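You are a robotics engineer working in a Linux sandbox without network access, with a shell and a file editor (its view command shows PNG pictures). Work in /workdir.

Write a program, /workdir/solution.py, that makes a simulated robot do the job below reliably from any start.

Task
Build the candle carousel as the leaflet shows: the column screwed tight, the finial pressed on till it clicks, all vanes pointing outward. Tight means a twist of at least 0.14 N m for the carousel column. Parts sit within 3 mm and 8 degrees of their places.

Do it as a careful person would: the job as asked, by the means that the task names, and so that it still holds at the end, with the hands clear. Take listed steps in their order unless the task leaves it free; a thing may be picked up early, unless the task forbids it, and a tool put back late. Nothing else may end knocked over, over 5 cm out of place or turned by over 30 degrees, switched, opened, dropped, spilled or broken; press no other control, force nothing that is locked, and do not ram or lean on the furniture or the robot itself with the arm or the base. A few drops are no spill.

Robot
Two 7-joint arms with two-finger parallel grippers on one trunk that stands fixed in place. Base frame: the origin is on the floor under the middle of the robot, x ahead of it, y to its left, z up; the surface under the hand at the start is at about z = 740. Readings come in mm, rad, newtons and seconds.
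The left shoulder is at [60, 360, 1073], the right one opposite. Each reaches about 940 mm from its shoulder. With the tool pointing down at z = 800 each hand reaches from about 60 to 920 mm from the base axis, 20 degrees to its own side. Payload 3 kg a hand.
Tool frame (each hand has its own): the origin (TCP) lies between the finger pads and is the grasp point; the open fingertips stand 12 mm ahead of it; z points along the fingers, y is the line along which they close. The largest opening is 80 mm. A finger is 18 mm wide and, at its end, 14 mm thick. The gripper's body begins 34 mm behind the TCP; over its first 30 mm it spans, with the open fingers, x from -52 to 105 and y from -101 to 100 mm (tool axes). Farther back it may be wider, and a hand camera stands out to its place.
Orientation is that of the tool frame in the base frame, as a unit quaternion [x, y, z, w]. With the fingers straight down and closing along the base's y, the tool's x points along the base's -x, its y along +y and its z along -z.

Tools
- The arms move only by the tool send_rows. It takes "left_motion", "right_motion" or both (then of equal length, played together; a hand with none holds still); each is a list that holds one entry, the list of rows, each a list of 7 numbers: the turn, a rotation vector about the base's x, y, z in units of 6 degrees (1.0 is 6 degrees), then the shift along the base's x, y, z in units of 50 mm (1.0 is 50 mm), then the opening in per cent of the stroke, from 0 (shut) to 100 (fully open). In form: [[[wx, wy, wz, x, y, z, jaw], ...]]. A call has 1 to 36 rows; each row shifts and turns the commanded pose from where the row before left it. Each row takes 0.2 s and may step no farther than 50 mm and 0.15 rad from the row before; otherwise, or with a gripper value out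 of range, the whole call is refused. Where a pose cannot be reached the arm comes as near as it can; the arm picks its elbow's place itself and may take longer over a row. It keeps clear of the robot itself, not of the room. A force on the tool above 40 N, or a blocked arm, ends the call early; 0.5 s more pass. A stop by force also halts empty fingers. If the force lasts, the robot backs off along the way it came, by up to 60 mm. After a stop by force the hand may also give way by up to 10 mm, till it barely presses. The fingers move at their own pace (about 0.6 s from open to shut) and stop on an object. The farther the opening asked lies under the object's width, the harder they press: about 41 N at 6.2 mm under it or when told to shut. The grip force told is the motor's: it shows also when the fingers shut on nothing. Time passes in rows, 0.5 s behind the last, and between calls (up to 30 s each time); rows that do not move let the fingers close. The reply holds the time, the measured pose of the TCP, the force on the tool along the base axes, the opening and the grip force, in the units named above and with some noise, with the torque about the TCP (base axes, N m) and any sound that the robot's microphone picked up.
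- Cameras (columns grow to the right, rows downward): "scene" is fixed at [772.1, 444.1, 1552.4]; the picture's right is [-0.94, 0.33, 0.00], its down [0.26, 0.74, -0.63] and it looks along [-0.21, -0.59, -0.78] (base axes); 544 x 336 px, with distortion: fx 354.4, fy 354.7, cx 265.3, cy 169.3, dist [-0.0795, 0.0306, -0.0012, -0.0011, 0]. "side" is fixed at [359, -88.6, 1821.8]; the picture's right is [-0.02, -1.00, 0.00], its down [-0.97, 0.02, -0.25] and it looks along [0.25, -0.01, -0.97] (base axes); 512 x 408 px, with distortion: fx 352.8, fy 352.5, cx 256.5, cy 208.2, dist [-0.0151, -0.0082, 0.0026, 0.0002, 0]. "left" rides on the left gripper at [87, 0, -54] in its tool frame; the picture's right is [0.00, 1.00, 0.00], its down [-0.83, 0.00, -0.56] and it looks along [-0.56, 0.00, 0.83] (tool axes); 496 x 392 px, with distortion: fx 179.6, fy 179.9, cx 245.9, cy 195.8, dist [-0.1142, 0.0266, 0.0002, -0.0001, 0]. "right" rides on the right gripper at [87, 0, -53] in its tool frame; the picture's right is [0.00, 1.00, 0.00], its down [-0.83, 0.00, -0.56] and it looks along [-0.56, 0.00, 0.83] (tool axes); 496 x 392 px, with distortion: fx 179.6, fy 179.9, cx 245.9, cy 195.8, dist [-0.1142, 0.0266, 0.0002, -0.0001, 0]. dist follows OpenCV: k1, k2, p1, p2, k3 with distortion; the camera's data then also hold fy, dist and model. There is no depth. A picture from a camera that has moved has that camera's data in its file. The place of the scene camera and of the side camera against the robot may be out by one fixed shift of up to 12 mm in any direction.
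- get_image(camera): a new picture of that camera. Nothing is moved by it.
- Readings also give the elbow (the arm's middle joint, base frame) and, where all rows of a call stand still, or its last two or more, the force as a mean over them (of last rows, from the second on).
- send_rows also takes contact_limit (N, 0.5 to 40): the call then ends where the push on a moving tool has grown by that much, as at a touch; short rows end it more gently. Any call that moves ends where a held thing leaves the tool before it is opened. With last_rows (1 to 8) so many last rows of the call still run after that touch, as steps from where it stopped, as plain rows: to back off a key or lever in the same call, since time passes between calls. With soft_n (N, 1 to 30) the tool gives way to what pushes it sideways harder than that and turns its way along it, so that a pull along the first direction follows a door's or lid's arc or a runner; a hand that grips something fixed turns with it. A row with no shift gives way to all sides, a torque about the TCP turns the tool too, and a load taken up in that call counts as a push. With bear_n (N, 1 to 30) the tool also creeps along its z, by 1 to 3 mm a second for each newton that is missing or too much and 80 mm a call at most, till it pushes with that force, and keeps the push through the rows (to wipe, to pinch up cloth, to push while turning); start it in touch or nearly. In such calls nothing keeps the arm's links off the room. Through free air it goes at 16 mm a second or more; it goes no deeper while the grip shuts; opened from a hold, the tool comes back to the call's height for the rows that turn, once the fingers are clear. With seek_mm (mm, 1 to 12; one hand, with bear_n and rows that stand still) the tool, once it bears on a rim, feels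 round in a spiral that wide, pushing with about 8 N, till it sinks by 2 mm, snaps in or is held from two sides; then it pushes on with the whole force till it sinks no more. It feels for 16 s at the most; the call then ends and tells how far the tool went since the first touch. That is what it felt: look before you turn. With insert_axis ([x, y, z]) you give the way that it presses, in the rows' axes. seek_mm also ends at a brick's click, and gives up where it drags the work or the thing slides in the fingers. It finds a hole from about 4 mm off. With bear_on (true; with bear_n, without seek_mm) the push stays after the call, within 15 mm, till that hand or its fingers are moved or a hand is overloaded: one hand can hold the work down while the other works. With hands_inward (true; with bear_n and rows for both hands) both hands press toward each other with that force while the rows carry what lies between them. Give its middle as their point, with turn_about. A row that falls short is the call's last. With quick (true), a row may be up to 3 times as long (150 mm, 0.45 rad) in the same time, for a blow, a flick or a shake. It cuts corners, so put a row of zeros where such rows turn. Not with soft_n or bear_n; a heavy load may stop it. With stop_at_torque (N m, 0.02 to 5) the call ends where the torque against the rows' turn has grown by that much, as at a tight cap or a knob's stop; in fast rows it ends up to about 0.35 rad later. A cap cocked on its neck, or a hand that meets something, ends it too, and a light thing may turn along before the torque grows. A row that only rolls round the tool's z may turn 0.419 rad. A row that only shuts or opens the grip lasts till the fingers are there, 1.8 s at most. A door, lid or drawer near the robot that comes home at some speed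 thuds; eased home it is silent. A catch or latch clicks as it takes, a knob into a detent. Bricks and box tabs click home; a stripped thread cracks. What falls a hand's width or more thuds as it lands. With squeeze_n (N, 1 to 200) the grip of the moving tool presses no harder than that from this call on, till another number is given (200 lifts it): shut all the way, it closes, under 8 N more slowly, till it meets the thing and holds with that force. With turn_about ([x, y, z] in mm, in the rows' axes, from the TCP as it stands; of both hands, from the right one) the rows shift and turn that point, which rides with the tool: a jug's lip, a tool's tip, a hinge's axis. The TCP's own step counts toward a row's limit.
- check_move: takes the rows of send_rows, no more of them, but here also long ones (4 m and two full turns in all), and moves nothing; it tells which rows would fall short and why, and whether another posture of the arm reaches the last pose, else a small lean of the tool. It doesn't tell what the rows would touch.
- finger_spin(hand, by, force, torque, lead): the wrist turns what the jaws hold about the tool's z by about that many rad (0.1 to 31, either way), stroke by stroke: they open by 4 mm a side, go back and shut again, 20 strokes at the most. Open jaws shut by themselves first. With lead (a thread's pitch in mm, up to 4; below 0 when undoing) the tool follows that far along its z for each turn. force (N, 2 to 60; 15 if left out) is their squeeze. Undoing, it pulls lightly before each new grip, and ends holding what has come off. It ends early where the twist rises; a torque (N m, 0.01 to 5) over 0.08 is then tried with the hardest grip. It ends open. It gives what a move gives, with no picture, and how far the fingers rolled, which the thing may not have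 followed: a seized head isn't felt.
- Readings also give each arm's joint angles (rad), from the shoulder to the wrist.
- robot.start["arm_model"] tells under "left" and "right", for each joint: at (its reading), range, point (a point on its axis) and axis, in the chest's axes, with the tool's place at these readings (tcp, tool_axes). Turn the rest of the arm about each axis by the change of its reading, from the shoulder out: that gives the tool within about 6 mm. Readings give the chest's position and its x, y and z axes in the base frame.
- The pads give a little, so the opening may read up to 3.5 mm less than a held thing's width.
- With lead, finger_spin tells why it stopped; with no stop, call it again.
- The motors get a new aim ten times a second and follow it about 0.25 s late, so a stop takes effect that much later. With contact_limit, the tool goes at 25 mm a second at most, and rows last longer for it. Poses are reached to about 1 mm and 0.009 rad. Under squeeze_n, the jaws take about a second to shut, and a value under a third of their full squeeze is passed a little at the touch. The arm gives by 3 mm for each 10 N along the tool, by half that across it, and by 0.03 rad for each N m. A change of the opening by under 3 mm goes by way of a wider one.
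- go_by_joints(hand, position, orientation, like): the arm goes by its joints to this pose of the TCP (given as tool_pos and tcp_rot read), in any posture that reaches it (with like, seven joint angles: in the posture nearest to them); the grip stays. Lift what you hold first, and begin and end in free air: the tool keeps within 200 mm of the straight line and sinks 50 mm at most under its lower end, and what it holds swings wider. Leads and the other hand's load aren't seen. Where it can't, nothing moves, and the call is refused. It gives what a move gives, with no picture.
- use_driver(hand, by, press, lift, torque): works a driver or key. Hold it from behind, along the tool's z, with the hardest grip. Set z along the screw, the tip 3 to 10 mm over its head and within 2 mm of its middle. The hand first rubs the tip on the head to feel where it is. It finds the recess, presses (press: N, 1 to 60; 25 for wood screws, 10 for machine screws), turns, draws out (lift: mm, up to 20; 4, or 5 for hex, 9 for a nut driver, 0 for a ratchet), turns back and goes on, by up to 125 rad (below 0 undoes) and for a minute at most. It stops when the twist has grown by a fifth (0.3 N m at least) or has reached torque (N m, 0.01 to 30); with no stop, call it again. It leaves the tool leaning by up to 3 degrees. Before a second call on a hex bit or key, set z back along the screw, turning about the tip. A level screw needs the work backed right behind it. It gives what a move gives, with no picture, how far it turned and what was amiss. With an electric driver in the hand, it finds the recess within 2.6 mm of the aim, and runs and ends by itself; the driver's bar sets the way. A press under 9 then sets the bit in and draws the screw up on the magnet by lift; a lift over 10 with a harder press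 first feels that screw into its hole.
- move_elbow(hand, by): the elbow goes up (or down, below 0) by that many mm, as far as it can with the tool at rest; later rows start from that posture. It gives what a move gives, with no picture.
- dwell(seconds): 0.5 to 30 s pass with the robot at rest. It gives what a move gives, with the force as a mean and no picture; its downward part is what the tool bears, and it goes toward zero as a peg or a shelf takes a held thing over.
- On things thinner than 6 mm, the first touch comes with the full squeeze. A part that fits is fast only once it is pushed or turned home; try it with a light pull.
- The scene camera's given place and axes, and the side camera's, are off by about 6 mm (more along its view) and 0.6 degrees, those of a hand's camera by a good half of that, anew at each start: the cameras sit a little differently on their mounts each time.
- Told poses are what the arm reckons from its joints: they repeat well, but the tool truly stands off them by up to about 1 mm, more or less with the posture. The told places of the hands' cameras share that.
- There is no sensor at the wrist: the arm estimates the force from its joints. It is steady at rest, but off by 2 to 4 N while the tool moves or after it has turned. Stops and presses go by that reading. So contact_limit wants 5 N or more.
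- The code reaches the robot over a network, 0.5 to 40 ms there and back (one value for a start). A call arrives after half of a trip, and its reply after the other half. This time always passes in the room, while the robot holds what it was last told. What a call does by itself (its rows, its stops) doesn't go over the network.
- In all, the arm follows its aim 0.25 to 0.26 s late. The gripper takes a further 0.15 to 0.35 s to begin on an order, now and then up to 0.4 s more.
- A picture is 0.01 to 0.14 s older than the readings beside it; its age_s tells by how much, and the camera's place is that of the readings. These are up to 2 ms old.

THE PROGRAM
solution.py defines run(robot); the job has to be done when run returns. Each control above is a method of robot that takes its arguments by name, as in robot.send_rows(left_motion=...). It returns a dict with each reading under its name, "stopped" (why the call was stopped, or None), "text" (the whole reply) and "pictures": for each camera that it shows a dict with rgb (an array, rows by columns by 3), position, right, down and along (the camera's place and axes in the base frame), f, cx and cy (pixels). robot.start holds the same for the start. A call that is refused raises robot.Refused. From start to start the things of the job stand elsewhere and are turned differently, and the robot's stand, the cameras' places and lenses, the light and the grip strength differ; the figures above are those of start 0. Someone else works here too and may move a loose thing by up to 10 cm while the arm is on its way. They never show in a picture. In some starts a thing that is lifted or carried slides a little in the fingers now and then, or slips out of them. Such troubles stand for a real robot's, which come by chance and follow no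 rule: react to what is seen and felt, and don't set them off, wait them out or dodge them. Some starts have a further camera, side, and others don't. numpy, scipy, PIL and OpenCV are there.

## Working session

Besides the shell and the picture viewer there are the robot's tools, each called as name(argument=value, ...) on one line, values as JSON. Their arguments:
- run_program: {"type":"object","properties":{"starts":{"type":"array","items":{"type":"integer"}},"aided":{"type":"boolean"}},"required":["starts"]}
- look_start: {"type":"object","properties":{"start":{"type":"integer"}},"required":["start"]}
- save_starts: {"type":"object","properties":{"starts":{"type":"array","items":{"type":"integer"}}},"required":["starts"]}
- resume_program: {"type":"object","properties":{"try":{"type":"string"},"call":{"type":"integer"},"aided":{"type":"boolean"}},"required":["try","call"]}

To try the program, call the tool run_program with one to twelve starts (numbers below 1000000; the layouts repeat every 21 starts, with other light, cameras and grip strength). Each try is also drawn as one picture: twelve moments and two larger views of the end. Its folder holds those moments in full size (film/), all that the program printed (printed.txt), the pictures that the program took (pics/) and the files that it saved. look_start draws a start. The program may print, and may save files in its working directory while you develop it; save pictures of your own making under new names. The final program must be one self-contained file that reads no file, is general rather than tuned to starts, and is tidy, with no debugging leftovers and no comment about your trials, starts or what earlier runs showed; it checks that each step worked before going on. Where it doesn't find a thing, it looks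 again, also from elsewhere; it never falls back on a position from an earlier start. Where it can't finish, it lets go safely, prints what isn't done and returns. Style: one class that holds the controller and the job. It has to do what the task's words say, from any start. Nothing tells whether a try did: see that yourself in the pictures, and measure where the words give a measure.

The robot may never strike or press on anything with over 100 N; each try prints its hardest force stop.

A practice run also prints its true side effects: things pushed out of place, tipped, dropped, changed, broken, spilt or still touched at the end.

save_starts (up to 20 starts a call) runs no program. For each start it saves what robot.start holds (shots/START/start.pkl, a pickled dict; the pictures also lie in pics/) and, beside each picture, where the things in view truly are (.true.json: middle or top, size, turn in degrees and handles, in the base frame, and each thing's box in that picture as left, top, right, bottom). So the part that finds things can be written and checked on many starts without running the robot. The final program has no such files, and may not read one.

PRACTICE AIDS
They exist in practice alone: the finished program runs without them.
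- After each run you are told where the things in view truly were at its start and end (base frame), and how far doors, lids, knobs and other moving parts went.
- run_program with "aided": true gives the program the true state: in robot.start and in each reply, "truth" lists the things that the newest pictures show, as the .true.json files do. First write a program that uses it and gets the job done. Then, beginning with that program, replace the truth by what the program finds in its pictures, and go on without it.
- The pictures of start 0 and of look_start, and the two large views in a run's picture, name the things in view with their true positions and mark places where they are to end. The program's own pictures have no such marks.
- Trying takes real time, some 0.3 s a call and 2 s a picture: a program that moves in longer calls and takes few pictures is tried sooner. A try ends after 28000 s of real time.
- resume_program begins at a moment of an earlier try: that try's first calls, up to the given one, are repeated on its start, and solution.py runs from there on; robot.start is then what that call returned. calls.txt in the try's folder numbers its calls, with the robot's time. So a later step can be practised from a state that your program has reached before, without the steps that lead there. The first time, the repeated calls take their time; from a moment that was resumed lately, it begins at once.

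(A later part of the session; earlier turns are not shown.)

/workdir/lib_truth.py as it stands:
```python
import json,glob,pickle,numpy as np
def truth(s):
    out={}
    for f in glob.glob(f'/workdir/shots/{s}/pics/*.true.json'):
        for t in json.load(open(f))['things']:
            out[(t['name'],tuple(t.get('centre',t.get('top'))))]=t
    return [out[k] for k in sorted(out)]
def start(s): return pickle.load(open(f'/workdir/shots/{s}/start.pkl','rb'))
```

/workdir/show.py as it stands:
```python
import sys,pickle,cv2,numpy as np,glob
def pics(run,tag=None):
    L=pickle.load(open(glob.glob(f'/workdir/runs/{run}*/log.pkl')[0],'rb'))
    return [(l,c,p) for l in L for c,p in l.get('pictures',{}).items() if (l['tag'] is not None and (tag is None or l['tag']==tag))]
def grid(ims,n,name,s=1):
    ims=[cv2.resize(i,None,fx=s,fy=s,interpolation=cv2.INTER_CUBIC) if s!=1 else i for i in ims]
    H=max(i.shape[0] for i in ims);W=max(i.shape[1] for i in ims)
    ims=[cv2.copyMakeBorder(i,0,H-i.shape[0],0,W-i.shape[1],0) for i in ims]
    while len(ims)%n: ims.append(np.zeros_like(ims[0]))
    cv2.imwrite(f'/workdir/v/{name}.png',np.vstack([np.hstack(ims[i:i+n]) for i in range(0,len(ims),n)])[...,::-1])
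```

```bash
cd /workdir; mkdir -p src
cat > src/00_head.py <<'E'
"""Build the candle carousel: holders, tealights, column, hub, finial, six vanes.

Lengths are in mm and angles in rad. A pose is a 4 x 4 matrix in the base frame.
"""
import itertools
from types import SimpleNamespace as Record

import cv2
import numpy as np
from scipy.optimize import least_squares
from scipy.spatial import ConvexHull
from scipy.spatial.transform import Rotation

X, Y, Z = np.eye(3)
HANDS = ("left", "right")
deg = np.radians

E
cat > src/05_math.py <<'E'

def unit(v):
    v = np.asarray(v, float)
    return v / np.maximum(np.linalg.norm(v, axis=-1, keepdims=True), 1e-12)


def norm(v):
    return np.linalg.norm(v, axis=-1)


def wrap(angle, period=2 * np.pi):
    return (angle + period / 2) % period - period / 2


def turn(vector):
    """The pose that only turns, by a rotation vector."""
    pose = np.eye(4)
    pose[:3, :3] = cv2.Rodrigues(np.asarray(vector, float))[0]
    return pose


def shift(*vector):
    """The pose that only shifts."""
    pose = np.eye(4)
    pose[:3, 3] = np.ravel(vector)
    return pose


def frame(origin, z, y):
    """The pose at origin with the given z axis and its y axis as near to y as may be."""
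    z = unit(z)
    x = unit(np.cross(y, z))
    pose = shift(origin)
    pose[:3, :3] = np.c_[x, np.cross(z, x), z]
    return pose


def inverse(pose):
    back = np.eye(4)
    back[:3, :3] = pose[:3, :3].T
    back[:3, 3] = -pose[:3, :3].T @ pose[:3, 3]
    return back


def apply(pose, points):
    return np.asarray(points, float) @ pose[:3, :3].T + pose[:3, 3]


def difference(start, end):
    """The shift and the rotation vector, in the base axes, that lead from start to end."""
    return end[:3, 3] - start[:3, 3], Rotation.from_matrix(end[:3, :3] @ start[:3, :3].T).as_rotvec()


def fingers_down(point, yaw=0.0, pitch=0.0):
    """A tool pose with the camera looking towards yaw; pitch swings the fingers the same way."""
    return shift(point) @ turn(Z * yaw) @ turn(Y * (np.pi - pitch))


def heading(vector):
    return np.arctan2(vector[1], vector[0])


def bearing(yaw):
    return np.array([np.cos(yaw), np.sin(yaw), 0.0])

E
cat > src/10_motion.py <<'E'

class Carousel:
    """The controller of both arms and the job that they do."""

    def __init__(self, robot):
        self.robot = robot
        self.now = robot.start
        self.model = robot.start["arm_model"]
        self.aim = {hand: self.pose(hand) for hand in HANDS}
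        self.jaw = {hand: 80.0 for hand in HANDS}

    # ---------------------------------------------------------------- readings

    def pose(self, hand):
        pose = shift(self.now[hand + "_tool_pos"])
        pose[:3, :3] = Rotation.from_quat(self.now[hand + "_tcp_rot"]).as_matrix()
        return pose

    def joints(self, hand):
        return np.array(self.now[hand + "_joint angles"])

    def opening(self, hand):
        return self.now[hand + "_opening"]

    def force(self, hand):
        return np.array(self.now[hand + "_ft_force"])

    def call(self, control, **arguments):
        self.now = {**self.now, **getattr(self.robot, control)(**arguments)}
        return self.now

    # -------------------------------------------------------------- kinematics

    def forward(self, hand, joints):
        """The tool pose, and a point on each joint's axis with that axis."""
        model = self.model[hand]
        pose = shift(self.now["chest position"])
        points, axes = np.empty((7, 3)), np.empty((7, 3))
        for i, (point, axis, at) in enumerate(zip(model["point"], model["axis"], model["at"])):
            points[i], axes[i] = apply(pose, point), pose[:3, :3] @ axis
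            step = turn(np.multiply(axis, joints[i] - at))
            step[:3, 3] = point - step[:3, :3] @ point
            pose = pose @ step
        tool = shift(model["tcp"])
        tool[:3, :3] = np.transpose(model["tool_axes"])
        return pose @ tool, points, axes

    def solve(self, hand, goal, seed, relax=True):
        """Joint angles near the seed that reach the goal, or None."""
        low, high = np.transpose(self.model[hand]["range"]) + [[0.08], [-0.08]]
        low[3] = STRAIGHTEST_ELBOW
        joints = np.clip(seed, low, high)
        for step in range(60):
            pose, points, axes = self.forward(hand, joints)
            move, rotation = difference(pose, goal)
            error = np.r_[move / 400, rotation]
            easing = relax and step < 20
            if norm(error) < 1e-3 and not easing:
                return joints
            jacobian = np.c_[np.cross(axes, pose[:3, 3] - points) / 400, axes].T
            pseudo = jacobian.T @ np.linalg.inv(jacobian @ jacobian.T + 1e-3 * np.eye(6))
            change = pseudo @ error
            if easing:
                push = np.maximum(0, low + 0.4 - joints) - np.maximum(0, joints - high + 0.4)
                wish = push - 0.3 * joints * [0, 0, 1, 0, 0.3, 0, 0]
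                change += wish - pseudo @ jacobian @ wish
            joints = np.clip(joints + change * min(1, 0.5 / np.abs(change).max()), low, high)
        return None

    def posture(self, hand, goal):
        """The most comfortable joint angles that reach the goal, or None."""
        low, high = np.transpose(self.model[hand]["range"])
        offset = goal[:3, 3] - 200 * goal[:3, 2] - self.model[hand]["point"][0]
        swing = heading(offset) * self.model[hand]["axis"][0][2]
        found = []
        for wrist in (-2.6, -0.8, 1.0):
            joints = self.solve(hand, goal, np.array([swing, 0.1, 0, 2.0, 0, 1.1, wrist]))
            if joints is not None:
                margin = np.minimum(joints - low, high - joints)
                found.append((np.sum(np.maximum(0, 0.5 - margin)) * 4 + abs(joints[2]) + 0.3 * abs(joints[4]), joints))
        return min(found, key=lambda pair: pair[0])[1] if found else None

    # ------------------------------------------------------------------ motion

    def rows(self, hand, rows, **options):
        """Play rows of (rotation vector, shift) at the hand's present jaw order."""
        motion = [[*map(float, np.r_[rotation / deg(6), move / 50]), self.jaw[hand] / 0.8] for rotation, move in rows]
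        reply = self.call("send_rows", **{hand + "_motion": [motion]}, **options)
        if reply["stopped"] or "bear_n" in options or "soft_n" in options:
            self.aim[hand] = self.pose(hand)
        else:
            aim = self.aim[hand].copy()
            for rotation, move in rows:
                aim[:3, :3] = turn(rotation)[:3, :3] @ aim[:3, :3]
                aim[:3, 3] += move
            self.aim[hand] = aim
        return reply["stopped"]

    def line(self, hand, goal, speed=200, rest=0, **options):
        """Move in a straight line; returns why the move was stopped, or None."""
        move, rotation = difference(self.aim[hand], goal)
        count = int(max(1, np.ceil(norm(move) / (speed * 0.2)), np.ceil(norm(rotation) / 0.14)))
        rows = [(rotation / count, move / count)] * count + [STILL] * rest
        for first in range(0, len(rows), 36):
            stopped = self.rows(hand, rows[first:first + 36], **options)
            if stopped:
                return stopped
        return None

    def grip(self, hand, opening, **options):
        self.jaw[hand] = float(opening)
        self.rows(hand, [STILL] * 3, **options)
        return self.opening(hand)

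    def swing(self, hand, goal, joints):
        self.call("go_by_joints", hand=hand, position=goal[:3, 3].tolist(),
                  orientation=Rotation.from_matrix(goal[:3, :3]).as_quat().tolist(), like=joints.tolist())
        self.aim[hand] = goal.copy()
E
cat > src/02_const.py <<'E'
STILL = (np.zeros(3), np.zeros(3))
STRAIGHTEST_ELBOW = 0.7

E
cat > build.sh <<'E'
#!/bin/bash
cd /workdir; cat src/[0-8]*.py > core.py
if [ -n "$1" ]; then cat core.py dev.py "$@" > solution.py; else cat core.py src/9*.py > solution.py; fi
python3 -m py_compile solution.py
E
chmod +x build.sh
cat > dev.py <<'E'

import pickle, time, traceback
np.set_printoptions(precision=2, suppress=True, linewidth=170)
class Dev(Carousel):
    def __init__(s, robot):
        s.log=[]; s.tag=None; s.verbose=False
        super().__init__(robot)
    def call(s, control, **a):
        t=time.time(); r=super().call(control, **a)
        s.log.append({**r,'tag':(s.tag or '?') if control=='get_image' else None,'control':control,'args':a,'wall':time.time()-t,
                      'pictures':r['pictures'] if control=='get_image' else {}})
        if r['stopped'] and s.verbose: print('  STOP',r['stopped'][:200])
        return r
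    def pic(s,c,tag=None):
        s.tag=tag; s.call('get_image',camera=c)
    def go(s,h,T):
        q=s.posture(h,T)
        if q is None: print('no posture',T[:3,3]); return False
        s.swing(h,T,q); return True
    def eye(s,target,dist,yaw,elev):
        T=fingers_down([0,0,0],yaw,deg(55.75)-elev)
        T[:3,3]=np.array(target)-T[:3,:3]@(np.array([-0.563,0,0.826])*dist+[86.6,0,-53.5]); return T
    def true(s,name): return [t for t in s.now['truth'] if t['name']==name]
    def extra(s):
        return [l for l in s.now['text'].split('\n') if not l.startswith(('left','right','chest','clock'))]
    def save(s): pickle.dump(s.log,open('log.pkl','wb'))
def run(robot):
    s=Dev(robot)
    try: experiment(s)
    except Exception: print(traceback.format_exc()[-1500:])
    s.save()
E
cat > e3.py <<'E'
def experiment(s):
    s.verbose=True
    T={t['name']:np.array(t['centre']) for t in s.now['truth']}
    base=T['carousel base']; hub=T['vane hub']
    def err(h): a,b=difference(s.aim[h],s.pose(h)); return np.r_[a,np.degrees(b)]
    s.go('left',fingers_down([350,400,1050]))
    print('swing err',err('left'), s.now['clock'], s.extra(), s.joints('left'), s.posture('left',s.aim['left']))
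    s.rows('left',[STILL]*3); print('still',err('left'))
    if s.now['clock']<100 and abs(base[0]-587)<2:
        for d in ([0.3,0,0],)*3+([-0.3,0,0],)*3+([0,0.5,0],)*2+([0,0,-0.5],)*2+([0,0,20],[0,0,-20]):
            s.line('left',shift(d)@s.aim['left']); print(d,err('left')[:3],s.force('left'))
    for h in ('right','left'):
        sg=1 if h=='right' else -1
        s.go(h,fingers_down(base+[-60,-sg*60,260]))
        for yaw,el,d in ((0,85,220),(0,56,200),(0,42,220),(60,56,200),(60,80,200),(-60,56,200),(-60,80,200),(sg*110,60,210)):
            g=s.eye(base,d,deg(yaw),deg(el))
            if s.posture(h,g) is None: continue
            s.line(h,g); s.pic(h,'base'); 
        s.line(h,shift(0,0,130)@s.aim[h])
        s.go(h,fingers_down([400,-sg*30,900],0,deg(-20)))
        for o in (80,40,12):
            s.grip(h,o); s.pic(h,'pads')
        s.grip(h,80)
        s.line(h,shift(0,0,130)@s.aim[h])
        if h=='right':
            for yaw,el,d in ((0,85,130),(0,56,150),(50,70,135),(-50,70,135),(100,70,135)):
                g=s.eye(hub,d,deg(yaw),deg(el)); s.line(h,shift(0,0,120)@g); s.line(h,g); s.pic(h,'hub'); s.line(h,shift(0,0,120)@g)
            s.line(h,shift(0,0,100)@s.aim[h])
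            s.go(h,fingers_down([350,-500,1050]))
    print({c:np.round(np.mean([l['wall'] for l in s.log if l['control']==c]),2) for c in set(l['control'] for l in s.log)})
E
./build.sh e3.py
```

```text
(no output)
```

run_program(starts=[0,1], aided=true)

```text
start 0: the program ran to its end; ended at 104 s after 86 calls; force stops 0; side effects: none; picture: runs/006_start0/film.png
truly, at the start (base frame, mm): carousel base middle [587.0, -150.0, 758.0], turned -90.0 degrees; tealight holder middle [584.0, 177.0, 746.0], turned -104.0 degrees; tall tealight middle [466.0, 112.0, 749.0], turned -79.0 degrees; tealight holder middle [728.0, 150.0, 746.0], turned -91.0 degrees; tall tealight middle [447.0, -75.0, 749.0], turned -30.0 degrees; tealight holder middle [543.0, -10.0, 746.0], turned -67.0 degrees; tall tealight middle [371.0, -49.0, 749.0], turned -135.0 degrees; vane hub middle [535.0, -353.0, 762.0], turned -155.0 degrees; blue vane middle [644.0, -344.0, 765.0], turned -94.0 degrees; blue vane middle [716.0, -209.0, 751.0], turned 69.0 degrees; blue vane middle [688.0, 0.0, 751.0], turned -19.0 degrees; blue vane middle [658.0, -487.0, 769.0], turned 98.0 degrees; blue vane middle [435.0, -218.0, 751.0], turned 75.0 degrees; blue vane middle [793.0, -457.0, 751.0], turned -150.0 degrees; carousel column middle [489.0, -501.0, 811.0], turned -19.0 degrees; red finial middle [614.0, -530.0, 758.0], turned 167.0 degrees
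truly, at the end (base frame, mm): carousel base middle [587.0, -150.0, 758.0], turned -90.0 degrees; tealight holder middle [584.0, 177.0, 746.0], turned -104.0 degrees; tall tealight middle [466.0, 112.0, 749.0], turned -79.0 degrees; tealight holder middle [728.0, 150.0, 746.0], turned -91.0 degrees; tall tealight middle [447.0, -75.0, 749.0], turned -30.0 degrees; tealight holder middle [543.0, -10.0, 746.0], turned -67.0 degrees; tall tealight middle [371.0, -49.0, 749.0], turned -135.0 degrees; vane hub middle [535.0, -353.0, 762.0], turned -155.0 degrees; blue vane middle [644.0, -344.0, 765.0], turned -94.0 degrees; blue vane middle [716.0, -209.0, 751.0], turned 69.0 degrees; blue vane middle [688.0, 0.0, 751.0], turned -19.0 degrees; blue vane middle [658.0, -487.0, 769.0], turned 98.0 degrees; blue vane middle [435.0, -218.0, 751.0], turned 75.0 degrees; blue vane middle [793.0, -457.0, 751.0], turned -150.0 degrees; carousel column middle [489.0, -501.0, 811.0], turned -19.0 degrees; red finial middle [614.0, -530.0, 758.0], turned 167.0 degrees
swing err [-0.4   0.4  -0.3  -0.11 -0.34 -0.23] 1.9 [] [-0.14 -0.83 -0.    2.85 -0.    1.12 -0.14] [-0.14 -0.83  0.    2.84  0.    1.13 -0.14]
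still [ 0.    0.1  -0.2   0.11 -0.23 -0.23]
[0.3, 0, 0] [-0.3  0.1 -0.2] [0.1 1.7 0.3]
[0.3, 0, 0] [-0.6  0.1 -0.2] [0.1 1.6 0.3]
[0.3, 0, 0] [ 0.1 -0.4 -0.2] [1.1 1.  0.2]
[-0.3, 0, 0] [ 0.3 -0.4 -0.2] [1.  0.7 0.3]
[-0.3, 0, 0] [-0.3  0.3 -0.4] [-0.5 -1.   0.7]
[-0.3, 0, 0] [ 0.   0.3 -0.3] [ 0.  -0.7  0.2]
[0, 0.5, 0] [ 0.  -0.2 -0.3] [-0.4 -0.8 -0.1]
[0, 0.5, 0] [ 0.4  0.  -0.3] [ 0.2 -0.1  0.8]
[0, 0, -0.5] [0.4 0.  0.2] [ 0.1 -0.1  1.2]
[0, 0, -0.5] [ 0.2  0.1 -0.2] [-1.2  0.8  0.9]
[0, 0, 20] [0.4 0.2 0. ] [-0.8 -0.1  0.7]
[0, 0, -20] [0.1 0.  0.2] [-0.8  1.5  0.4]
{'get_image': np.float64(0.9), 'go_by_joints': np.float64(1.56), 'send_rows': np.float64(0.98)}

start 1: the program ran to its end; ended at 93 s after 74 calls; force stops 0; side effects: none; picture: runs/006_start1/film.png
truly, at the start (base frame, mm): carousel base middle [637.0, -150.0, 758.0], turned -90.0 degrees; tealight holder middle [598.0, 0.0, 746.0], turned -124.0 degrees; tall tealight middle [552.0, 130.0, 749.0], turned 86.0 degrees; tealight holder middle [472.0, 63.0, 746.0], turned 93.0 degrees; tall tealight middle [759.0, 16.0, 749.0], turned -71.0 degrees; tealight holder middle [687.0, 88.0, 746.0], turned -15.0 degrees; tall tealight middle [758.0, 158.0, 749.0], turned -46.0 degrees; vane hub middle [398.0, -229.0, 762.0], turned -73.0 degrees; blue vane middle [774.0, -543.0, 751.0], turned 40.0 degrees; blue vane middle [771.0, -257.0, 751.0], turned 178.0 degrees; blue vane middle [774.0, -192.0, 751.0], turned 39.0 degrees; blue vane middle [664.0, -546.0, 751.0], turned 113.0 degrees; blue vane middle [536.0, -304.0, 751.0], turned 150.0 degrees; blue vane middle [610.0, -430.0, 751.0], turned 106.0 degrees; carousel column middle [485.0, -523.0, 811.0], turned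 -116.0 degrees; red finial middle [597.0, -581.0, 758.0], turned -80.0 degrees
truly, at the end (base frame, mm): carousel base middle [637.0, -150.0, 758.0], turned -90.0 degrees; tealight holder middle [598.0, 0.0, 746.0], turned -124.0 degrees; tall tealight middle [552.0, 130.0, 749.0], turned 86.0 degrees; tealight holder middle [472.0, 63.0, 746.0], turned 93.0 degrees; tall tealight middle [759.0, 16.0, 749.0], turned -71.0 degrees; tealight holder middle [687.0, 88.0, 746.0], turned -15.0 degrees; tall tealight middle [758.0, 158.0, 749.0], turned -46.0 degrees; vane hub middle [398.0, -229.0, 762.0], turned -73.0 degrees; blue vane middle [774.0, -543.0, 751.0], turned 40.0 degrees; blue vane middle [771.0, -257.0, 751.0], turned 178.0 degrees; blue vane middle [774.0, -192.0, 751.0], turned 39.0 degrees; blue vane middle [664.0, -546.0, 751.0], turned 113.0 degrees; blue vane middle [536.0, -304.0, 751.0], turned 150.0 degrees; blue vane middle [610.0, -430.0, 751.0], turned 106.0 degrees; carousel column middle [485.0, -523.0, 811.0], turned -116.0 degrees; red finial middle [597.0, -581.0, 758.0], turned -80.0 degrees
swing err [-0.1   0.4   0.   -0.23 -0.11 -0.11] 2.8 [] [-0.13 -0.83 -0.01  2.85 -0.    1.13 -0.14] [-0.14 -0.83  0.    2.84  0.    1.13 -0.14]
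still [ 0.2   0.2  -0.1  -0.11  0.   -0.23]
{'go_by_joints': np.float64(1.55), 'get_image': np.float64(0.93), 'send_rows': np.float64(1.1)}
```

```bash
cd /workdir; ls -l --time-style=full-iso runs/006*/printed.txt runs/006*/solution.py runs/006*/pics/000_left.png | cut -c30-
cat > vlib.py <<'E'
from core import *
from show import pics, grid
np.set_printoptions(precision=2, suppress=True, linewidth=170)
MOUNT=np.eye(4); MOUNT[:3,3]=[86.65,0,-53.55]; MOUNT[:3,:3]=Rotation.from_euler('ZYX',[90,0,-34.25],degrees=True).as_matrix()
def mk(l,c,p):
    T=shift(p['position']); T[:3,:3]=Rotation.from_matrix(np.c_[p['right'],p['down'],p['along']]).as_matrix()
    v=Record(rgb=p['rgb'],told=T,f=np.array([p['f'],p['fy']]),c=np.array([p['cx'],p['cy']]),dist=p['dist'],name=c,log=l,tag=l.get('tag'))
    if c in HANDS:
        v.tool=T@inverse(MOUNT); v.alt=shift(np.array(l[c+'_tool_pos'])-v.tool[:3,3])@T; v.opening=l[c+'_opening']
    return v
def views(run,tag,cam=None): return [mk(l,c,p) for l,c,p in pics(run,tag) if cam in(None,c)]
def prj(v,P):
    xy=P[:,:2]/P[:,2:]; x,y=xy.T; k1,k2,p1,p2,k3=v.dist; r2=x*x+y*y; d=1+k1*r2+k2*r2*r2
    return np.c_[x*d+2*p1*x*y+p2*(r2+2*x*x),y*d+p1*(r2+2*y*y)+2*p2*x*y]*v.f+v.c
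def search(v,uv,n,reach,gamma=1.0):
    im=(v.rgb/255.).astype(np.float32)**gamma
    s=np.arange(-reach-2,reach+2.01,0.25)
    P=(uv[:,None]+s[None,:,None]*n[:,None]).astype(np.float32)
    t=np.c_[-n[:,1],n[:,0]].astype(np.float32)[:,None]
    pr=sum(cv2.remap(im,(P+k*t)[...,0],(P+k*t)[...,1],cv2.INTER_CUBIC) for k in(-1,0,1))/3
    g=norm(pr[:,6:]-pr[:,:-6]); ss=s[3:-3]
    i=np.argmax(g[:,5:-5],1)+5; r=np.arange(len(i))
    W=g[r[:,None],i[:,None]+np.arange(-5,6)]; W=np.maximum(W-0.4*W[:,5:6],0)
    off=ss[i]+(W@np.arange(-5,6))/(W.sum(1)+1e-9)*.25
    return off,g[r,i]/(pr.mean((1,2))+.05)
def circle(c,r,n=60):
    a=np.arange(n)*2*np.pi/n; d=np.c_[np.cos(a),np.sin(a),0*a]; return np.array(c)+r*d,np.c_[-d[:,1],d[:,0],0*a]
def gfit(V,model,x0,reaches=(8,4,2,1.5),gamma=1.0,prior=None,ming=0.1):
    # model(x,v,keep=None) -> points, tangents in camera frame, mask
    x=np.array(x0,float)
    for reach in reaches:
        D=[]
        for v in V:
            P,T,m=model(x,v); uv=prj(v,P); t=unit(prj(v,P+.1*T)-uv); n=np.c_[t[:,1],-t[:,0]]
            m=m&(P[:,2]>5)&(uv[:,0]>8)&(uv[:,0]<488)&(uv[:,1]>8)&(uv[:,1]<384)
            off,g=search(v,uv,n,reach,gamma); m&=g>ming
            D.append((m,(uv+off[:,None]*n)[m],n[m]))
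        def res(x):
            return np.concatenate([((prj(v,model(x,v)[0][m])-q)*n).sum(1) for v,(m,q,n) in zip(V,D)]+([prior(x)] if prior else []))
        o=least_squares(res,x,loss='cauchy',f_scale=max(.25,reach/6),x_scale='jac',max_nfev=15,diff_step=None); x=o.x
    r=res(x); k=np.cumsum([0]+[d[0].sum() for d in D])
    return x,[np.round(np.median(abs(r[a:b])),2) for a,b in zip(k,k[1:])],D,np.sqrt(np.diag(np.linalg.pinv(o.jac.T@o.jac)))*.25
def overlay(v,uv,box=None,s=4,uv2=None):
    if box is None: box=[*np.maximum(uv.min(0)-12,0).astype(int),*(uv.max(0)+12).astype(int)]
    im=cv2.resize(v.rgb[box[1]:box[3],box[0]:box[2]],None,fx=s,fy=s,interpolation=cv2.INTER_CUBIC)
    for U,col in((uv,(0,255,0)),(uv2,(255,255,0))):
        if U is not None:
            for p in (U-box[:2]+.5)*s-.5: cv2.circle(im,tuple(np.round(p*16).astype(int).tolist()),14,col,-1,cv2.LINE_AA,4)
    return im
def fingermask(v,P):
    # P in camera frame; True where not hidden by own hand
    uv=prj(v,P); h=v.opening*0.92
    return ~((uv[:,1]>322)|((uv[:,1]>232)&(abs(uv[:,0]-246)>h-12)&(abs(uv[:,0]-246)<h+36+(uv[:,1]-232)*.9)))
E
cat > m1.py <<'E'
from vlib import *
def corr(x): return shift(x[:3])@turn(deg(x[3:6]))
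def mdl(key):
  def model(x,v):
    C=inverse(getattr(v,key)@corr(x[:6])); eye=inverse(C)[:3,3]
    cx,cy,yaw,zt,R,rr,ro=x[6:13]
    P,T=circle([cx,cy,zt],R,120); nrm=unit((P-[cx,cy,zt])); far=((eye-P)*nrm).sum(1)<-5
    Ps,Ts,M=[P],[T],[far]
    P,T=circle([cx,cy,x[13]],x[14],120); Ps.append(P);Ts.append(T);M.append(((eye-P)*nrm).sum(1)>25)
    for k in range(3):
        c=np.r_[cx,cy,zt]+ro*bearing(deg(yaw+120*k)); P,T=circle(c,rr,40); Ps.append(P);Ts.append(T);M.append(((eye-P)*unit(P-c)).sum(1)>20)
    P=apply(C,np.vstack(Ps)); return P,np.vstack(Ts)@C[:3,:3].T,np.concatenate(M)&fingermask(v,P)
  return model
if __name__=='__main__':
  for run,b in(('006_start0',[587,-150]),('006_start1',[637,-150])):
    for h in HANDS:
        V=views(run,'base',h)
        for key in('told','alt'):
            x,r,D,sd=gfit(V,mdl(key),[0]*6+b+[0,760,91,23,58,740,91],(10,6,3,2,1.5),prior=lambda x:np.r_[x[:3]/10,x[3:6]])
            print(run,h,key,x,np.array(r))
  print(sd)
  m=mdl('alt'); grid([overlay(v,prj(v,m(x,v)[0])[d[0]],[130,90,370,290],3) for v,d in list(zip(V,D))[:4]],2,'a')
E
time python3 m1.py
```

```text
50 1970-01-01 00:00:00.000000000 +0000 runs/006_start0/pics/000_left.png
18 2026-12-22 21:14:43.265511250 +0000 runs/006_start0/printed.txt
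88 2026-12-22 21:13:15.643026387 +0000 runs/006_start0/solution.py
95 1970-01-01 00:00:00.000000000 +0000 runs/006_start1/pics/000_left.png
83 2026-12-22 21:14:37.325951661 +0000 runs/006_start1/printed.txt
88 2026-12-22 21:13:15.738588665 +0000 runs/006_start1/solution.py
006_start0 left told [  -1.62   -1.06   -2.79   -0.18    0.31   -0.13  585.63 -151.04    0.02  763.44   93.25   23.13   58.8   741.01   93.1 ] [0.1  0.12 0.1  0.1  0.3  0.17]
006_start0 left alt [  -2.4    -0.77   -1.72   -0.11    0.56   -0.55  586.18 -151.07    0.51  762.96   92.94   23.03   58.63  741.1    92.81] [0.09 0.09 0.14 0.09 0.28 0.14]
006_start0 right told [  -1.8     3.48    0.23   -0.08    0.13    0.45  587.48 -150.53   -0.4   763.66   92.77   22.86   58.4   739.     85.75] [0.12 0.09 0.23 0.14 0.15 0.12 0.14 0.24]
006_start0 right alt [  -2.59    3.09   -0.98   -0.18    0.32    0.2   586.53 -150.41   -0.09  763.88   93.28   23.07   58.76  771.79   99.77] [0.08 0.08 0.26 0.13 0.12 0.11 0.1  0.18]
006_start1 left told [   0.08   -1.31    2.1     0.04    0.49   -0.5   637.55 -149.9     0.71  763.82   91.69   22.76   57.92  742.43   91.96] [0.09 0.09 0.08 0.1  0.16 0.14]
006_start1 left alt [   1.18   -1.11    3.48    0.08    0.23   -0.12  637.08 -149.73    0.25  763.55   91.15   22.59   57.55  742.3    91.34] [0.16 0.09 0.09 0.07 0.13 0.11]
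006_start1 right told [  -2.12    1.93   -0.6    -0.48    0.09    0.11  636.23 -148.87    0.04  762.29   92.36   22.93   58.26  761.57   92.06] [0.11 0.08 0.12 0.12 0.17 0.21 0.17 0.16]
006_start1 right alt [  -1.36    2.35    0.15   -0.42   -0.11    0.39  636.81 -149.04   -0.29  762.56   91.95   22.84   58.01  741.65   92.03] [0.1  0.13 0.1  0.14 0.09 0.1  0.1  0.12]
[0.24 0.23 0.77 0.05 0.06 0.08 0.02 0.02 0.1  0.09 0.35 0.1  0.22 0.72 0.41]
real	0m11.716s
user	0m21.716s
sys	0m0.224s
```

View /workdir/v/a.png

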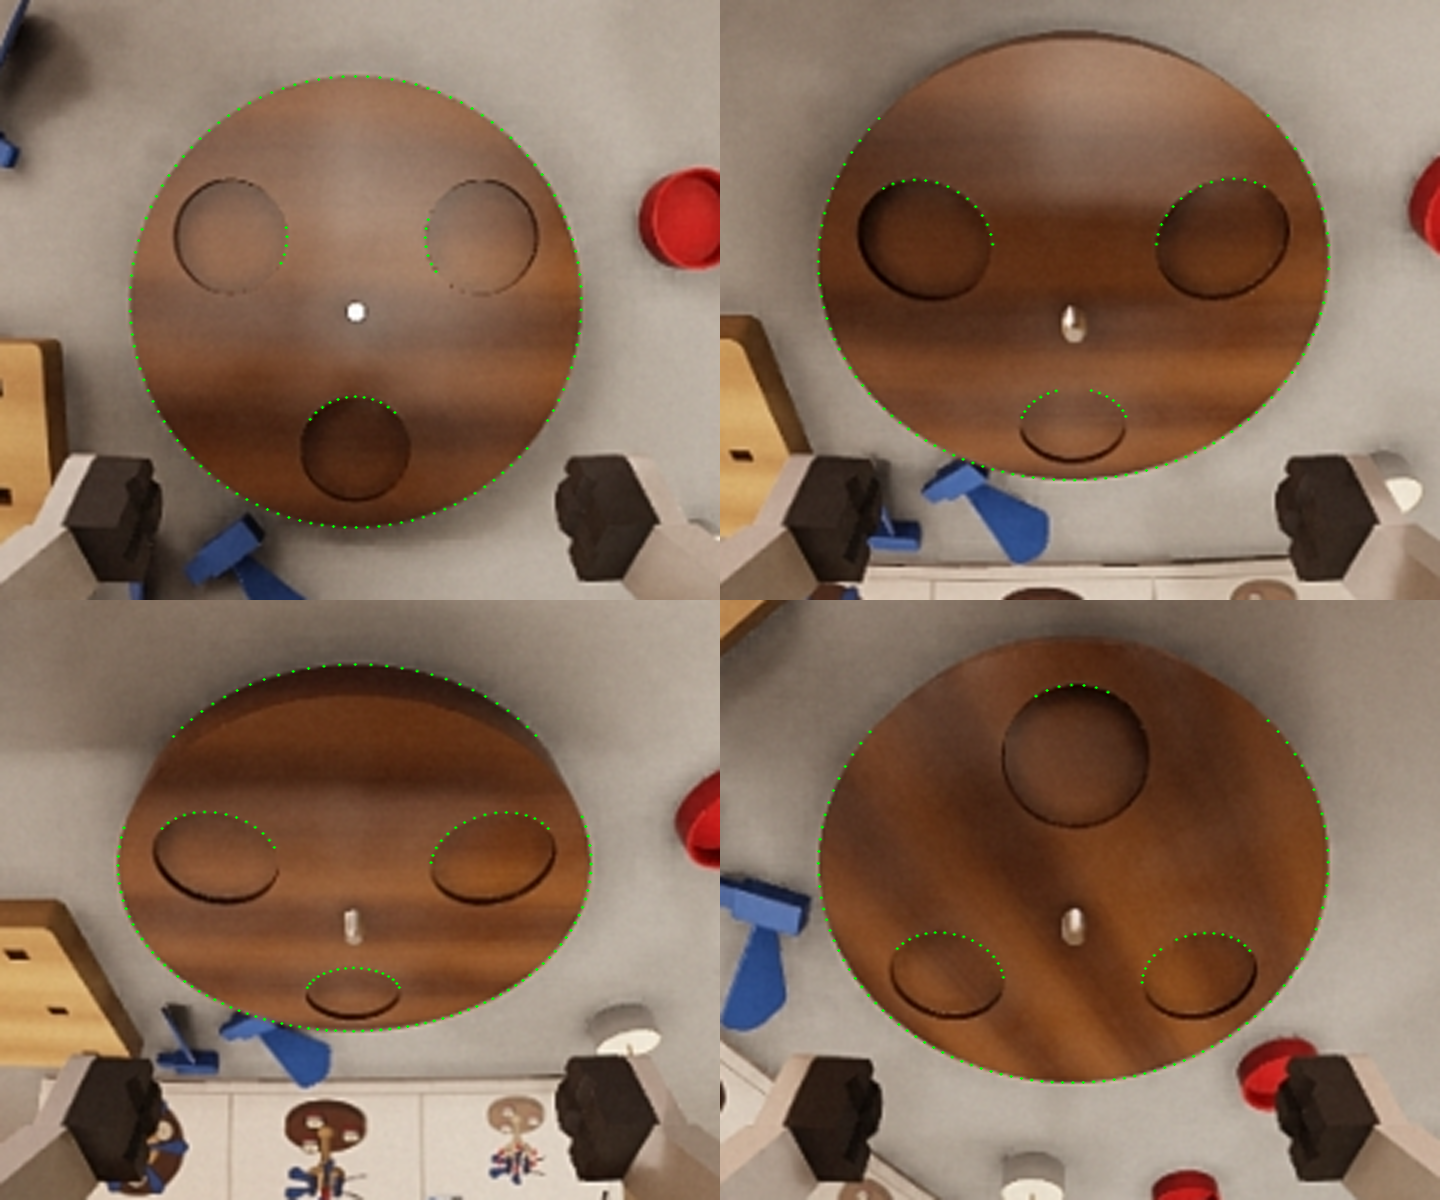

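```bash
cd /workdir
cat > m2.py <<'E'
from m1 import *
CAL={}
for run,b in(('006_start0',[587,-150]),('006_start1',[637,-150])):
    for h in HANDS:
        V=views(run,'base',h)
        for key in('told','alt'):
          for gm in (1,2.2):
            m0=mdl(key); m=lambda x,v: m0(np.r_[x[:9],762,91,x[9:11],740.5,91],v)
            x,r,D,sd=gfit(V,m,[0]*6+b+[0,23,58],(10,6,3,2,1.5),gamma=gm,prior=lambda x:np.r_[x[:3]/10,x[3:6]])
            print(run,h,key,gm,x,np.mean(r).round(3)); CAL[run,h,key,gm]=x[:6]
import pickle; pickle.dump(CAL,open('cal.pkl','wb'))
V=views('006_start1','pads','right')
ims=[V[0].rgb[230:300,135:215],V[0].rgb[230:300,275:355],V[2].rgb[230:300,205:285]]
V=views('005','vane','left'); ims+=[V[1].rgb[50:120,205:285],V[4].rgb[50:120,205:285],V[5].rgb[50:120,205:285]]
grid(ims,3,'a',6.5)
E
python3 m2.py
```

```text
006_start0 left told 1 [  -1.96   -1.57    3.16   -0.13    0.39   -0.35  585.66 -151.2     0.27   22.5    57.37] 0.185
006_start0 left told 2.2 [  -2.02   -1.57    3.44   -0.12    0.4    -0.43  585.65 -151.21    0.36   22.54   57.29] 0.193
006_start0 left alt 1 [  -2.87   -1.25    3.25   -0.12    0.67   -0.72  586.2  -151.21    0.72   22.54   57.4 ] 0.158
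006_start0 left alt 2.2 [  -2.86   -1.29    3.51   -0.11    0.67   -0.77  586.19 -151.22    0.77   22.6    57.33] 0.152
006_start0 right told 1 [  -1.46    3.74    5.69    0.13    0.06    0.36  587.46 -150.57   -0.39   21.99   56.85] 0.218
006_start0 right told 2.2 [  -1.39    3.73    6.      0.14    0.04    0.35  587.46 -150.56   -0.4    22.1    56.8 ] 0.222
006_start0 right alt 1 [  -1.97    3.77    5.75    0.14    0.18    0.24  586.48 -150.44   -0.18   21.99   56.85] 0.198
006_start0 right alt 2.2 [  -2.07    3.67    6.03    0.14    0.21    0.22  586.48 -150.42   -0.18   22.13   56.82] 0.206
006_start1 left told 1 [  -0.61   -2.12    5.15    0.07    0.67   -0.77  637.57 -149.97    1.06   22.56   57.42] 0.175
006_start1 left told 2.2 [  -0.57   -2.17    5.58    0.08    0.66   -0.8   637.56 -149.98    1.1    22.66   57.31] 0.185
006_start1 left alt 1 [   0.66   -1.76    5.13    0.12    0.36   -0.32  637.11 -149.82    0.52   22.53   57.38] 0.17
006_start1 left alt 2.2 [   0.64   -1.86    5.53    0.12    0.36   -0.37  637.1  -149.84    0.59   22.63   57.27] 0.18
006_start1 right told 1 [  -1.98    1.57    2.63   -0.53    0.06    0.14  636.25 -148.88   -0.01   22.63   57.39] 0.14
006_start1 right told 2.2 [  -1.99    1.66    2.85   -0.5     0.06    0.13  636.24 -148.88    0.     22.67   57.33] 0.149
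006_start1 right alt 1 [  -1.35    2.03    2.72   -0.44   -0.11    0.4   636.81 -149.04   -0.29   22.58   57.34] 0.124
006_start1 right alt 2.2 [  -1.34    1.99    2.93   -0.43   -0.11    0.38  636.79 -149.04   -0.28   22.64   57.29] 0.128
```

View /workdir/v/a.png

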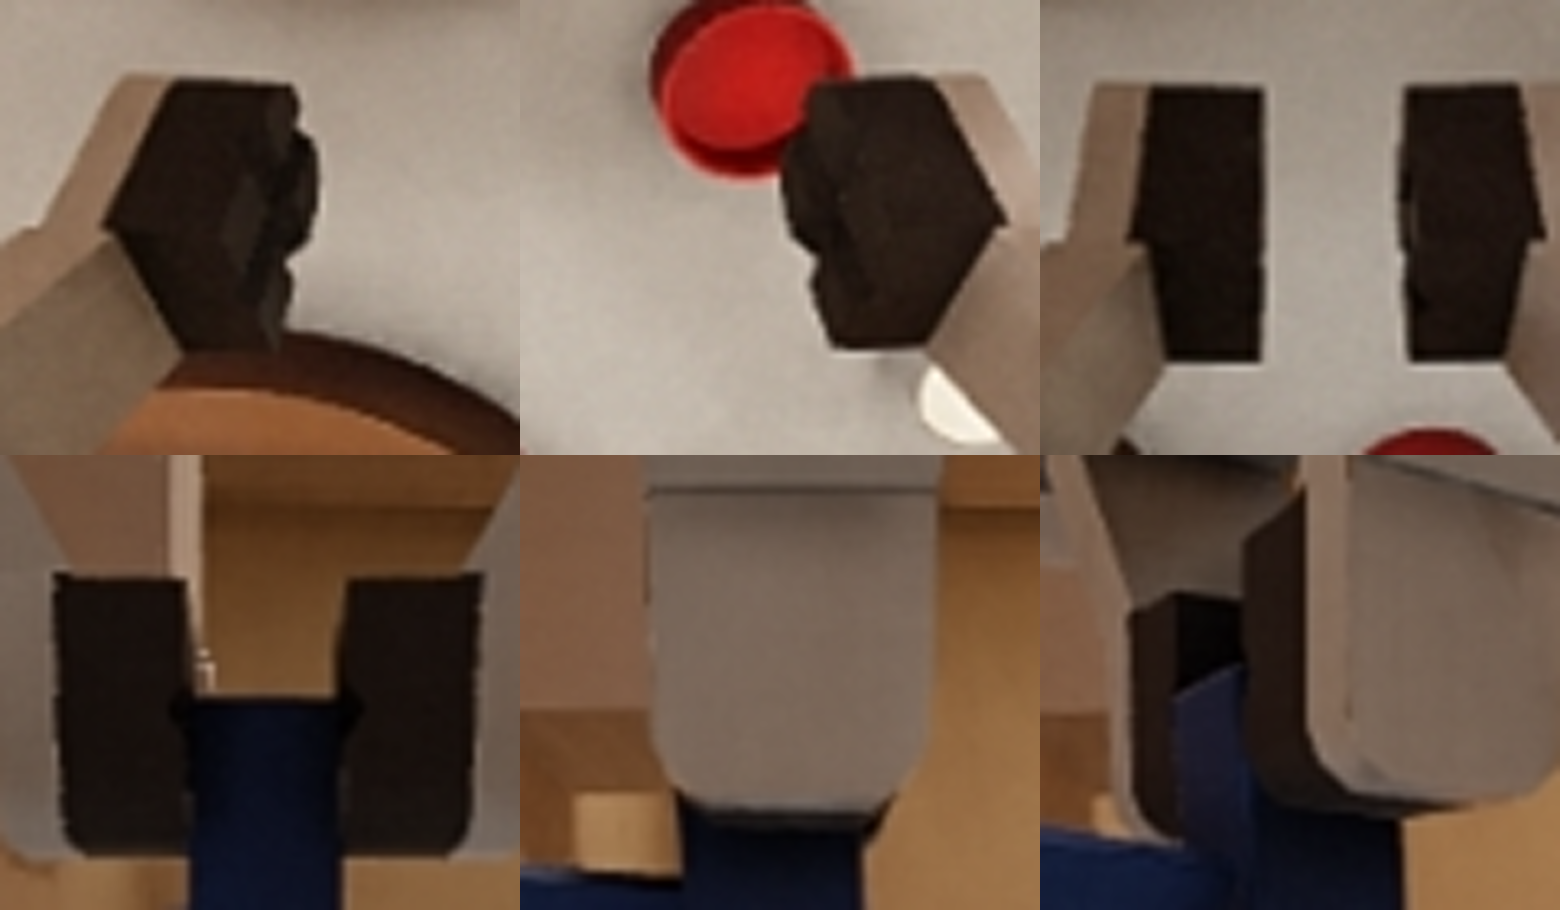

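```bash
cd /workdir; cat > m3.py <<'E'
from m1 import *
from lib_truth import start
import pickle
def pad(g,opening):
    xa,zb,d0,d1=g; P=[];T=[]
    for s in(1,-1):
        for dy in np.linspace(3.5,8,5):
            P+=[[xa,s*(opening/2+dy),11],[-9,s*(opening/2+dy),zb]];T+=[Y,Y]
        for z in np.linspace(-7,6,10):
            P.append([9,s*(opening/2+d0+d1*z),z]);T.append(Z)
    return np.array(P),np.array(T)
def pm(g):
    def model(x,v):
        C=inverse(MOUNT@corr(np.r_[x[:3],getattr(v,'rot',[0,0,0])])); P,T=pad(g if g is not None else x[3:7],v.opening)
        return apply(C,P),T@C[:3,:3].T,np.ones(len(P),bool)
    return model
def coarse(v,g):
    gray=cv2.GaussianBlur(v.rgb.astype(np.float32).mean(2),(0,0),1); best=None
    import itertools
    C=inverse(MOUNT); P=np.array([[x,s*(v.opening/2+y),z] for s in(1,-1) for x,y,z in[(9,8,-7),(9,8,0),(9,8,7),(9,3,7),(-6,3,-10),(-6,8,-10),(0,8,-10)]])
    Q=np.array([[x,s*(v.opening/2+y),z] for s in(1,-1) for x,y,z in[(9,12,-7),(9,12,0),(9,12,7),(10,5,15),(10,8,15),(-11,5,-12),(-11,8,-12)]])
    def val(P,d):
        uv=np.round(prj(v,apply(C,P)-d)).astype(int); return np.log(gray[uv[:,1],uv[:,0]]+10).mean()
    return max(itertools.product(np.arange(-7,7.1,1),np.arange(-7,7.1,1),np.arange(-8,8.1,2)),key=lambda d:val(Q,np.array(d))-val(P,np.array(d)))
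if __name__=='__main__':
    g=[7.5,-10,10,0]; CAL=pickle.load(open('cal.pkl','rb'))
    for run in('006_start0','006_start1'):
        for h in HANDS:
            V=views(run,'pads',h)
            for v in V: v.rot=CAL[run,h,'alt',1][3:]
            x,r,D,sd=gfit(V,pm(None),[*coarse(V[0],g)]+g,(3,2,1.5),prior=lambda x:np.r_[(x[3:4]-7.5)*10]); print(run,h,x,np.array(r),CAL[run,h,'alt',1][:3])
    g=x[3:]; A=[]
    for s in range(40):
        st=start(s)
        for h in HANDS:
            v=mk(st,h,st['pictures'][h]); x,r,D,sd=gfit([v],pm(g),coarse(v,g),(3,2,1.5)); A.append([*x,r[0]])
    A=np.array(A); print(A.mean(0),A.std(0),np.median(A,0),A.min(0),A.max(0)); print(A[:4])
E
time python3 m3.py
```

```text
006_start0 left [  0.   -1.   -4.    7.5 -10.   10.    0. ] [2.06 1.91 1.97] [-2.87 -1.25  3.25]
006_start0 right [ -2.    7.   -4.    7.5 -10.   10.    0. ] [1.43 1.54 1.71] [-1.97  3.77  5.75]
006_start1 left [  2.    0.   -4.    7.5 -10.   10.    0. ] [0.78 1.7  1.26] [ 0.66 -1.76  5.13]
006_start1 right [-1.67  4.27 -3.05  7.5  -8.19  9.39 -0.01] [0.37 0.1  0.09] [-1.35  2.03  2.72]
[-0.47  2.35 -2.81  0.13] [2.3  2.33 3.34 0.09] [-0.32  2.07 -3.18  0.11] [-7.38 -3.04 -9.85  0.05] [4.11 7.95 4.07 0.67]
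[[-0.35  1.2  -2.31  0.11]
 [-2.08  6.97 -3.75  0.17]
 [ 1.78  0.16 -0.57  0.1 ]
 [-2.11  5.09 -3.22  0.06]]
real	0m18.769s
user	0m18.105s
sys	0m0.194s
```

```bash
cd /workdir; python3 - <<'E'
s=open('vlib.py').read()
a=s.index("        o=least_squares(res"); b=s.index("    r=res(x); k=")
s=s[:a]+'''        nr=sum(d[0].sum() for d in D)
        for it in range(3):
            r=res(x); J=np.array([(res(x+e*1e-3)-r)/1e-3 for e in np.eye(len(x))]).T
            dx=np.zeros(len(x))
            for sc in (reach,reach/2,reach/4,max(.25,reach/6),max(.25,reach/6)):
                w=1/(1+((r+J@dx)/sc)**2); w[nr:]=1; H=J.T@(J*w[:,None])+1e-6*np.eye(len(x)); dx=-np.linalg.solve(H,J.T@(w*r))
            x=x+dx
            if abs(dx).max()<.3: break
'''+s[b:].replace('o.jac.T@o.jac','H')
open('vlib.py','w').write(s)
E
cat > m4.py <<'E'
from m3 import *
g=[7.5,-8.2,9.4,0]; A=[]
for run,b in(('006_start0',[587,-150]),('006_start1',[637,-150])):
    for h in HANDS:
        V=views(run,'base',h)+views(run,'pads',h)
        m0=mdl('alt')
        def m(x,v):
            C=inverse(MOUNT@corr(x[:6])); P,T=pad([7.5,x[13],x[14],x[15]],v.opening); P=P+[x[16],x[18],x[17]]
            out=[apply(C,P),T@C[:3,:3].T,np.ones(len(P),bool)]
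            if v.tag=='base':
                o=m0(np.r_[x[:9],x[9],x[10],x[11:13],740.5,x[10]],v); out=[np.concatenate(p) for p in zip(out,o)]
            return out
        c=np.array(coarse(V[-3],g))
        x,r,D,sd=gfit(V,m,[*(c+[0,-2.3,2.8]),0,0,0]+b+[0,763,92,23,58,-8.2,9.4,0,2.,-3,0],(6,3,2,1.5),prior=lambda x:np.r_[x[:3]/10,x[3:6],x[18]*10])
        print(run,h,x,np.mean(r).round(2))
print(sd)
grid([overlay(v,prj(v,m(x,v)[0])[d[0]],[130,225,365,300],6) for v,d in list(zip(V,D))[-3:]],1,'a')
E
time python3 m4.py
```

```text
006_start0 left [  -1.07   -1.01   -1.33   -0.17    0.22   -0.31  586.2  -151.04    0.16  763.07   92.7    23.06   58.52  -13.7     9.33   -0.01    1.25   -1.44   -0.01] 0.14
006_start0 right [  -2.66    2.9    -1.11   -0.23    0.35    0.05  586.53 -150.42    0.07  764.     93.28   23.14   58.81   -4.94    9.32   -0.01    1.86   -2.72    0.01] 0.11
006_start1 left [   1.38   -1.5     3.27   -0.01    0.17   -0.07  637.1  -149.74    0.18  763.64   91.2    22.71   57.65   -4.82    9.18   -0.     -0.41    0.49    0.  ] 0.11
006_start1 right [  -2.4     2.05   -0.25   -0.5     0.17   -0.    636.82 -149.04    0.17  762.68   92.07   22.96   58.14   -5.04    9.38    0.      0.34    0.25    0.03] 0.11
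[0.06 0.17 0.67 0.04 0.02 0.02 0.02 0.02 0.04 0.07 0.3  0.09 0.19 0.03 0.04 0.   0.39 0.56 0.02]
real	0m4.047s
user	0m3.995s
sys	0m0.136s
```

```bash
cd /workdir; cat > m5.py <<'E'
from m3 import *
def pad2(g,opening):
    xa,zb,d0,d1,xo=g; P=[];T=[]
    for s in(1,-1):
        for dy in np.linspace(3.5,7,5):
            P+=[[xa,s*(opening/2+dy),11],[-9,s*(opening/2+dy),zb]];T+=[Y,Y]
        for z in np.linspace(-6,6,10):
            P.append([xo,s*(opening/2+d0+d1*z),z]);T.append(Z)
    return np.array(P),np.array(T)
def pm2(g,free=False):
    def model(x,v):
        C=inverse(MOUNT@corr(np.r_[x[:3],0,0,0])); P,T=pad2(np.r_[x[3:7],9] if free else g,v.opening)
        return apply(C,P),T@C[:3,:3].T,np.ones(len(P),bool)
    return model
g=np.array([7.5,-8.2,9.4,0,9])
VS=[mk(st,h,st['pictures'][h]) for st in map(start,range(40)) for h in HANDS]
X0=[np.array(coarse(v,g)) for v in VS]
X0=[gfit([v],pm2(g),x,(3,2,1.5))[0] for v,x in zip(VS,X0)]
X0=np.array(X0); print(np.median(X0,0)); X0=X0-np.median(X0,0)
# shape with the translations held at zero mean
for v,x in zip(VS,X0): v.x=x
def m(x,v):
    C=inverse(MOUNT@corr(np.r_[v.x,0,0,0])); P,T=pad2(np.r_[x,9],v.opening); return apply(C,P),T@C[:3,:3].T,np.ones(len(P),bool)
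g[:4]=[5,-10,10,0]
for it in range(3):
    g[:4],r,D,sd=gfit(VS[:40],m,g[:4],(5,3,2) if it==0 else (1.5,)); print(g,np.mean(r))
    F=[gfit([v],pm2(g),v.x,(2,1.5)) for v in VS]; A=np.array([f[0] for f in F]); print(A.mean(0),A.std(0),np.percentile([f[1][0] for f in F],[50,90,100]))
    for v,x in zip(VS,A-A.mean(0)): v.x=x
print(A[:4])
for run in('006_start0','006_start1'):
    for h,x0 in zip(HANDS,A[:2] if run[-1]=='0' else A[2:4]):
        V=views(run,'pads',h); x,r,D,sd=gfit(V,pm2(g,True),[*x0,*g[:4]],(2,1.5),prior=lambda x:(x[3:4]-g[0])*10); print(run,h,x,np.array(r),sd)
grid([overlay(v,prj(v,pm2(g,True)(x,v)[0])[d[0]],[130,230,365,295],5) for v,d in list(zip(V,D))],1,'a')
E
time python3 m5.py
```

```text
[-0.32  2.01 -3.07]
[ 7.84 -8.64  9.29  0.02  9.  ] 0.60825
[-0.49  0.32  0.55] [2.27 2.16 3.34] [0.2  0.31 0.4 ]
[ 8.08 -8.63  9.28  0.01  9.  ] 0.50275
[-0.49  0.26  0.7 ] [2.27 2.16 3.35] [0.14 0.23 0.47]
[ 8.18 -8.79  9.26 -0.    9.  ] 0.45975
[-0.49  0.26  0.77] [2.27 2.17 3.37] [0.12 0.2  0.48]
[[-0.35 -0.94  1.37]
 [-2.07  5.42 -1.04]
 [ 1.76 -1.91  2.93]
 [-2.1   2.96  0.3 ]]
006_start0 left [-0.42 -0.82  0.86  8.18 -7.63  9.32 -0.  ] [0.24 0.13 0.19] [0.02 0.05 0.15 0.02 0.1  0.05 0.01]
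006_start0 right [-2.11  6.02 -2.2   8.18 -9.91  9.33 -0.01] [0.23 0.13 0.07] [0.02 0.08 0.19 0.02 0.14 0.05 0.01]
006_start1 left [ 1.76 -1.86  2.95  8.18 -9.47  9.22 -0.01] [0.08 0.09 0.09] [0.02 0.05 0.13 0.02 0.1  0.05 0.01]
006_start1 right [-2.11  2.96 -0.    8.18 -7.67  9.37 -0.  ] [0.06 0.07 0.05] [0.02 0.04 0.14 0.02 0.08 0.05 0.01]
real	0m17.241s
user	0m16.848s
sys	0m0.225s
```

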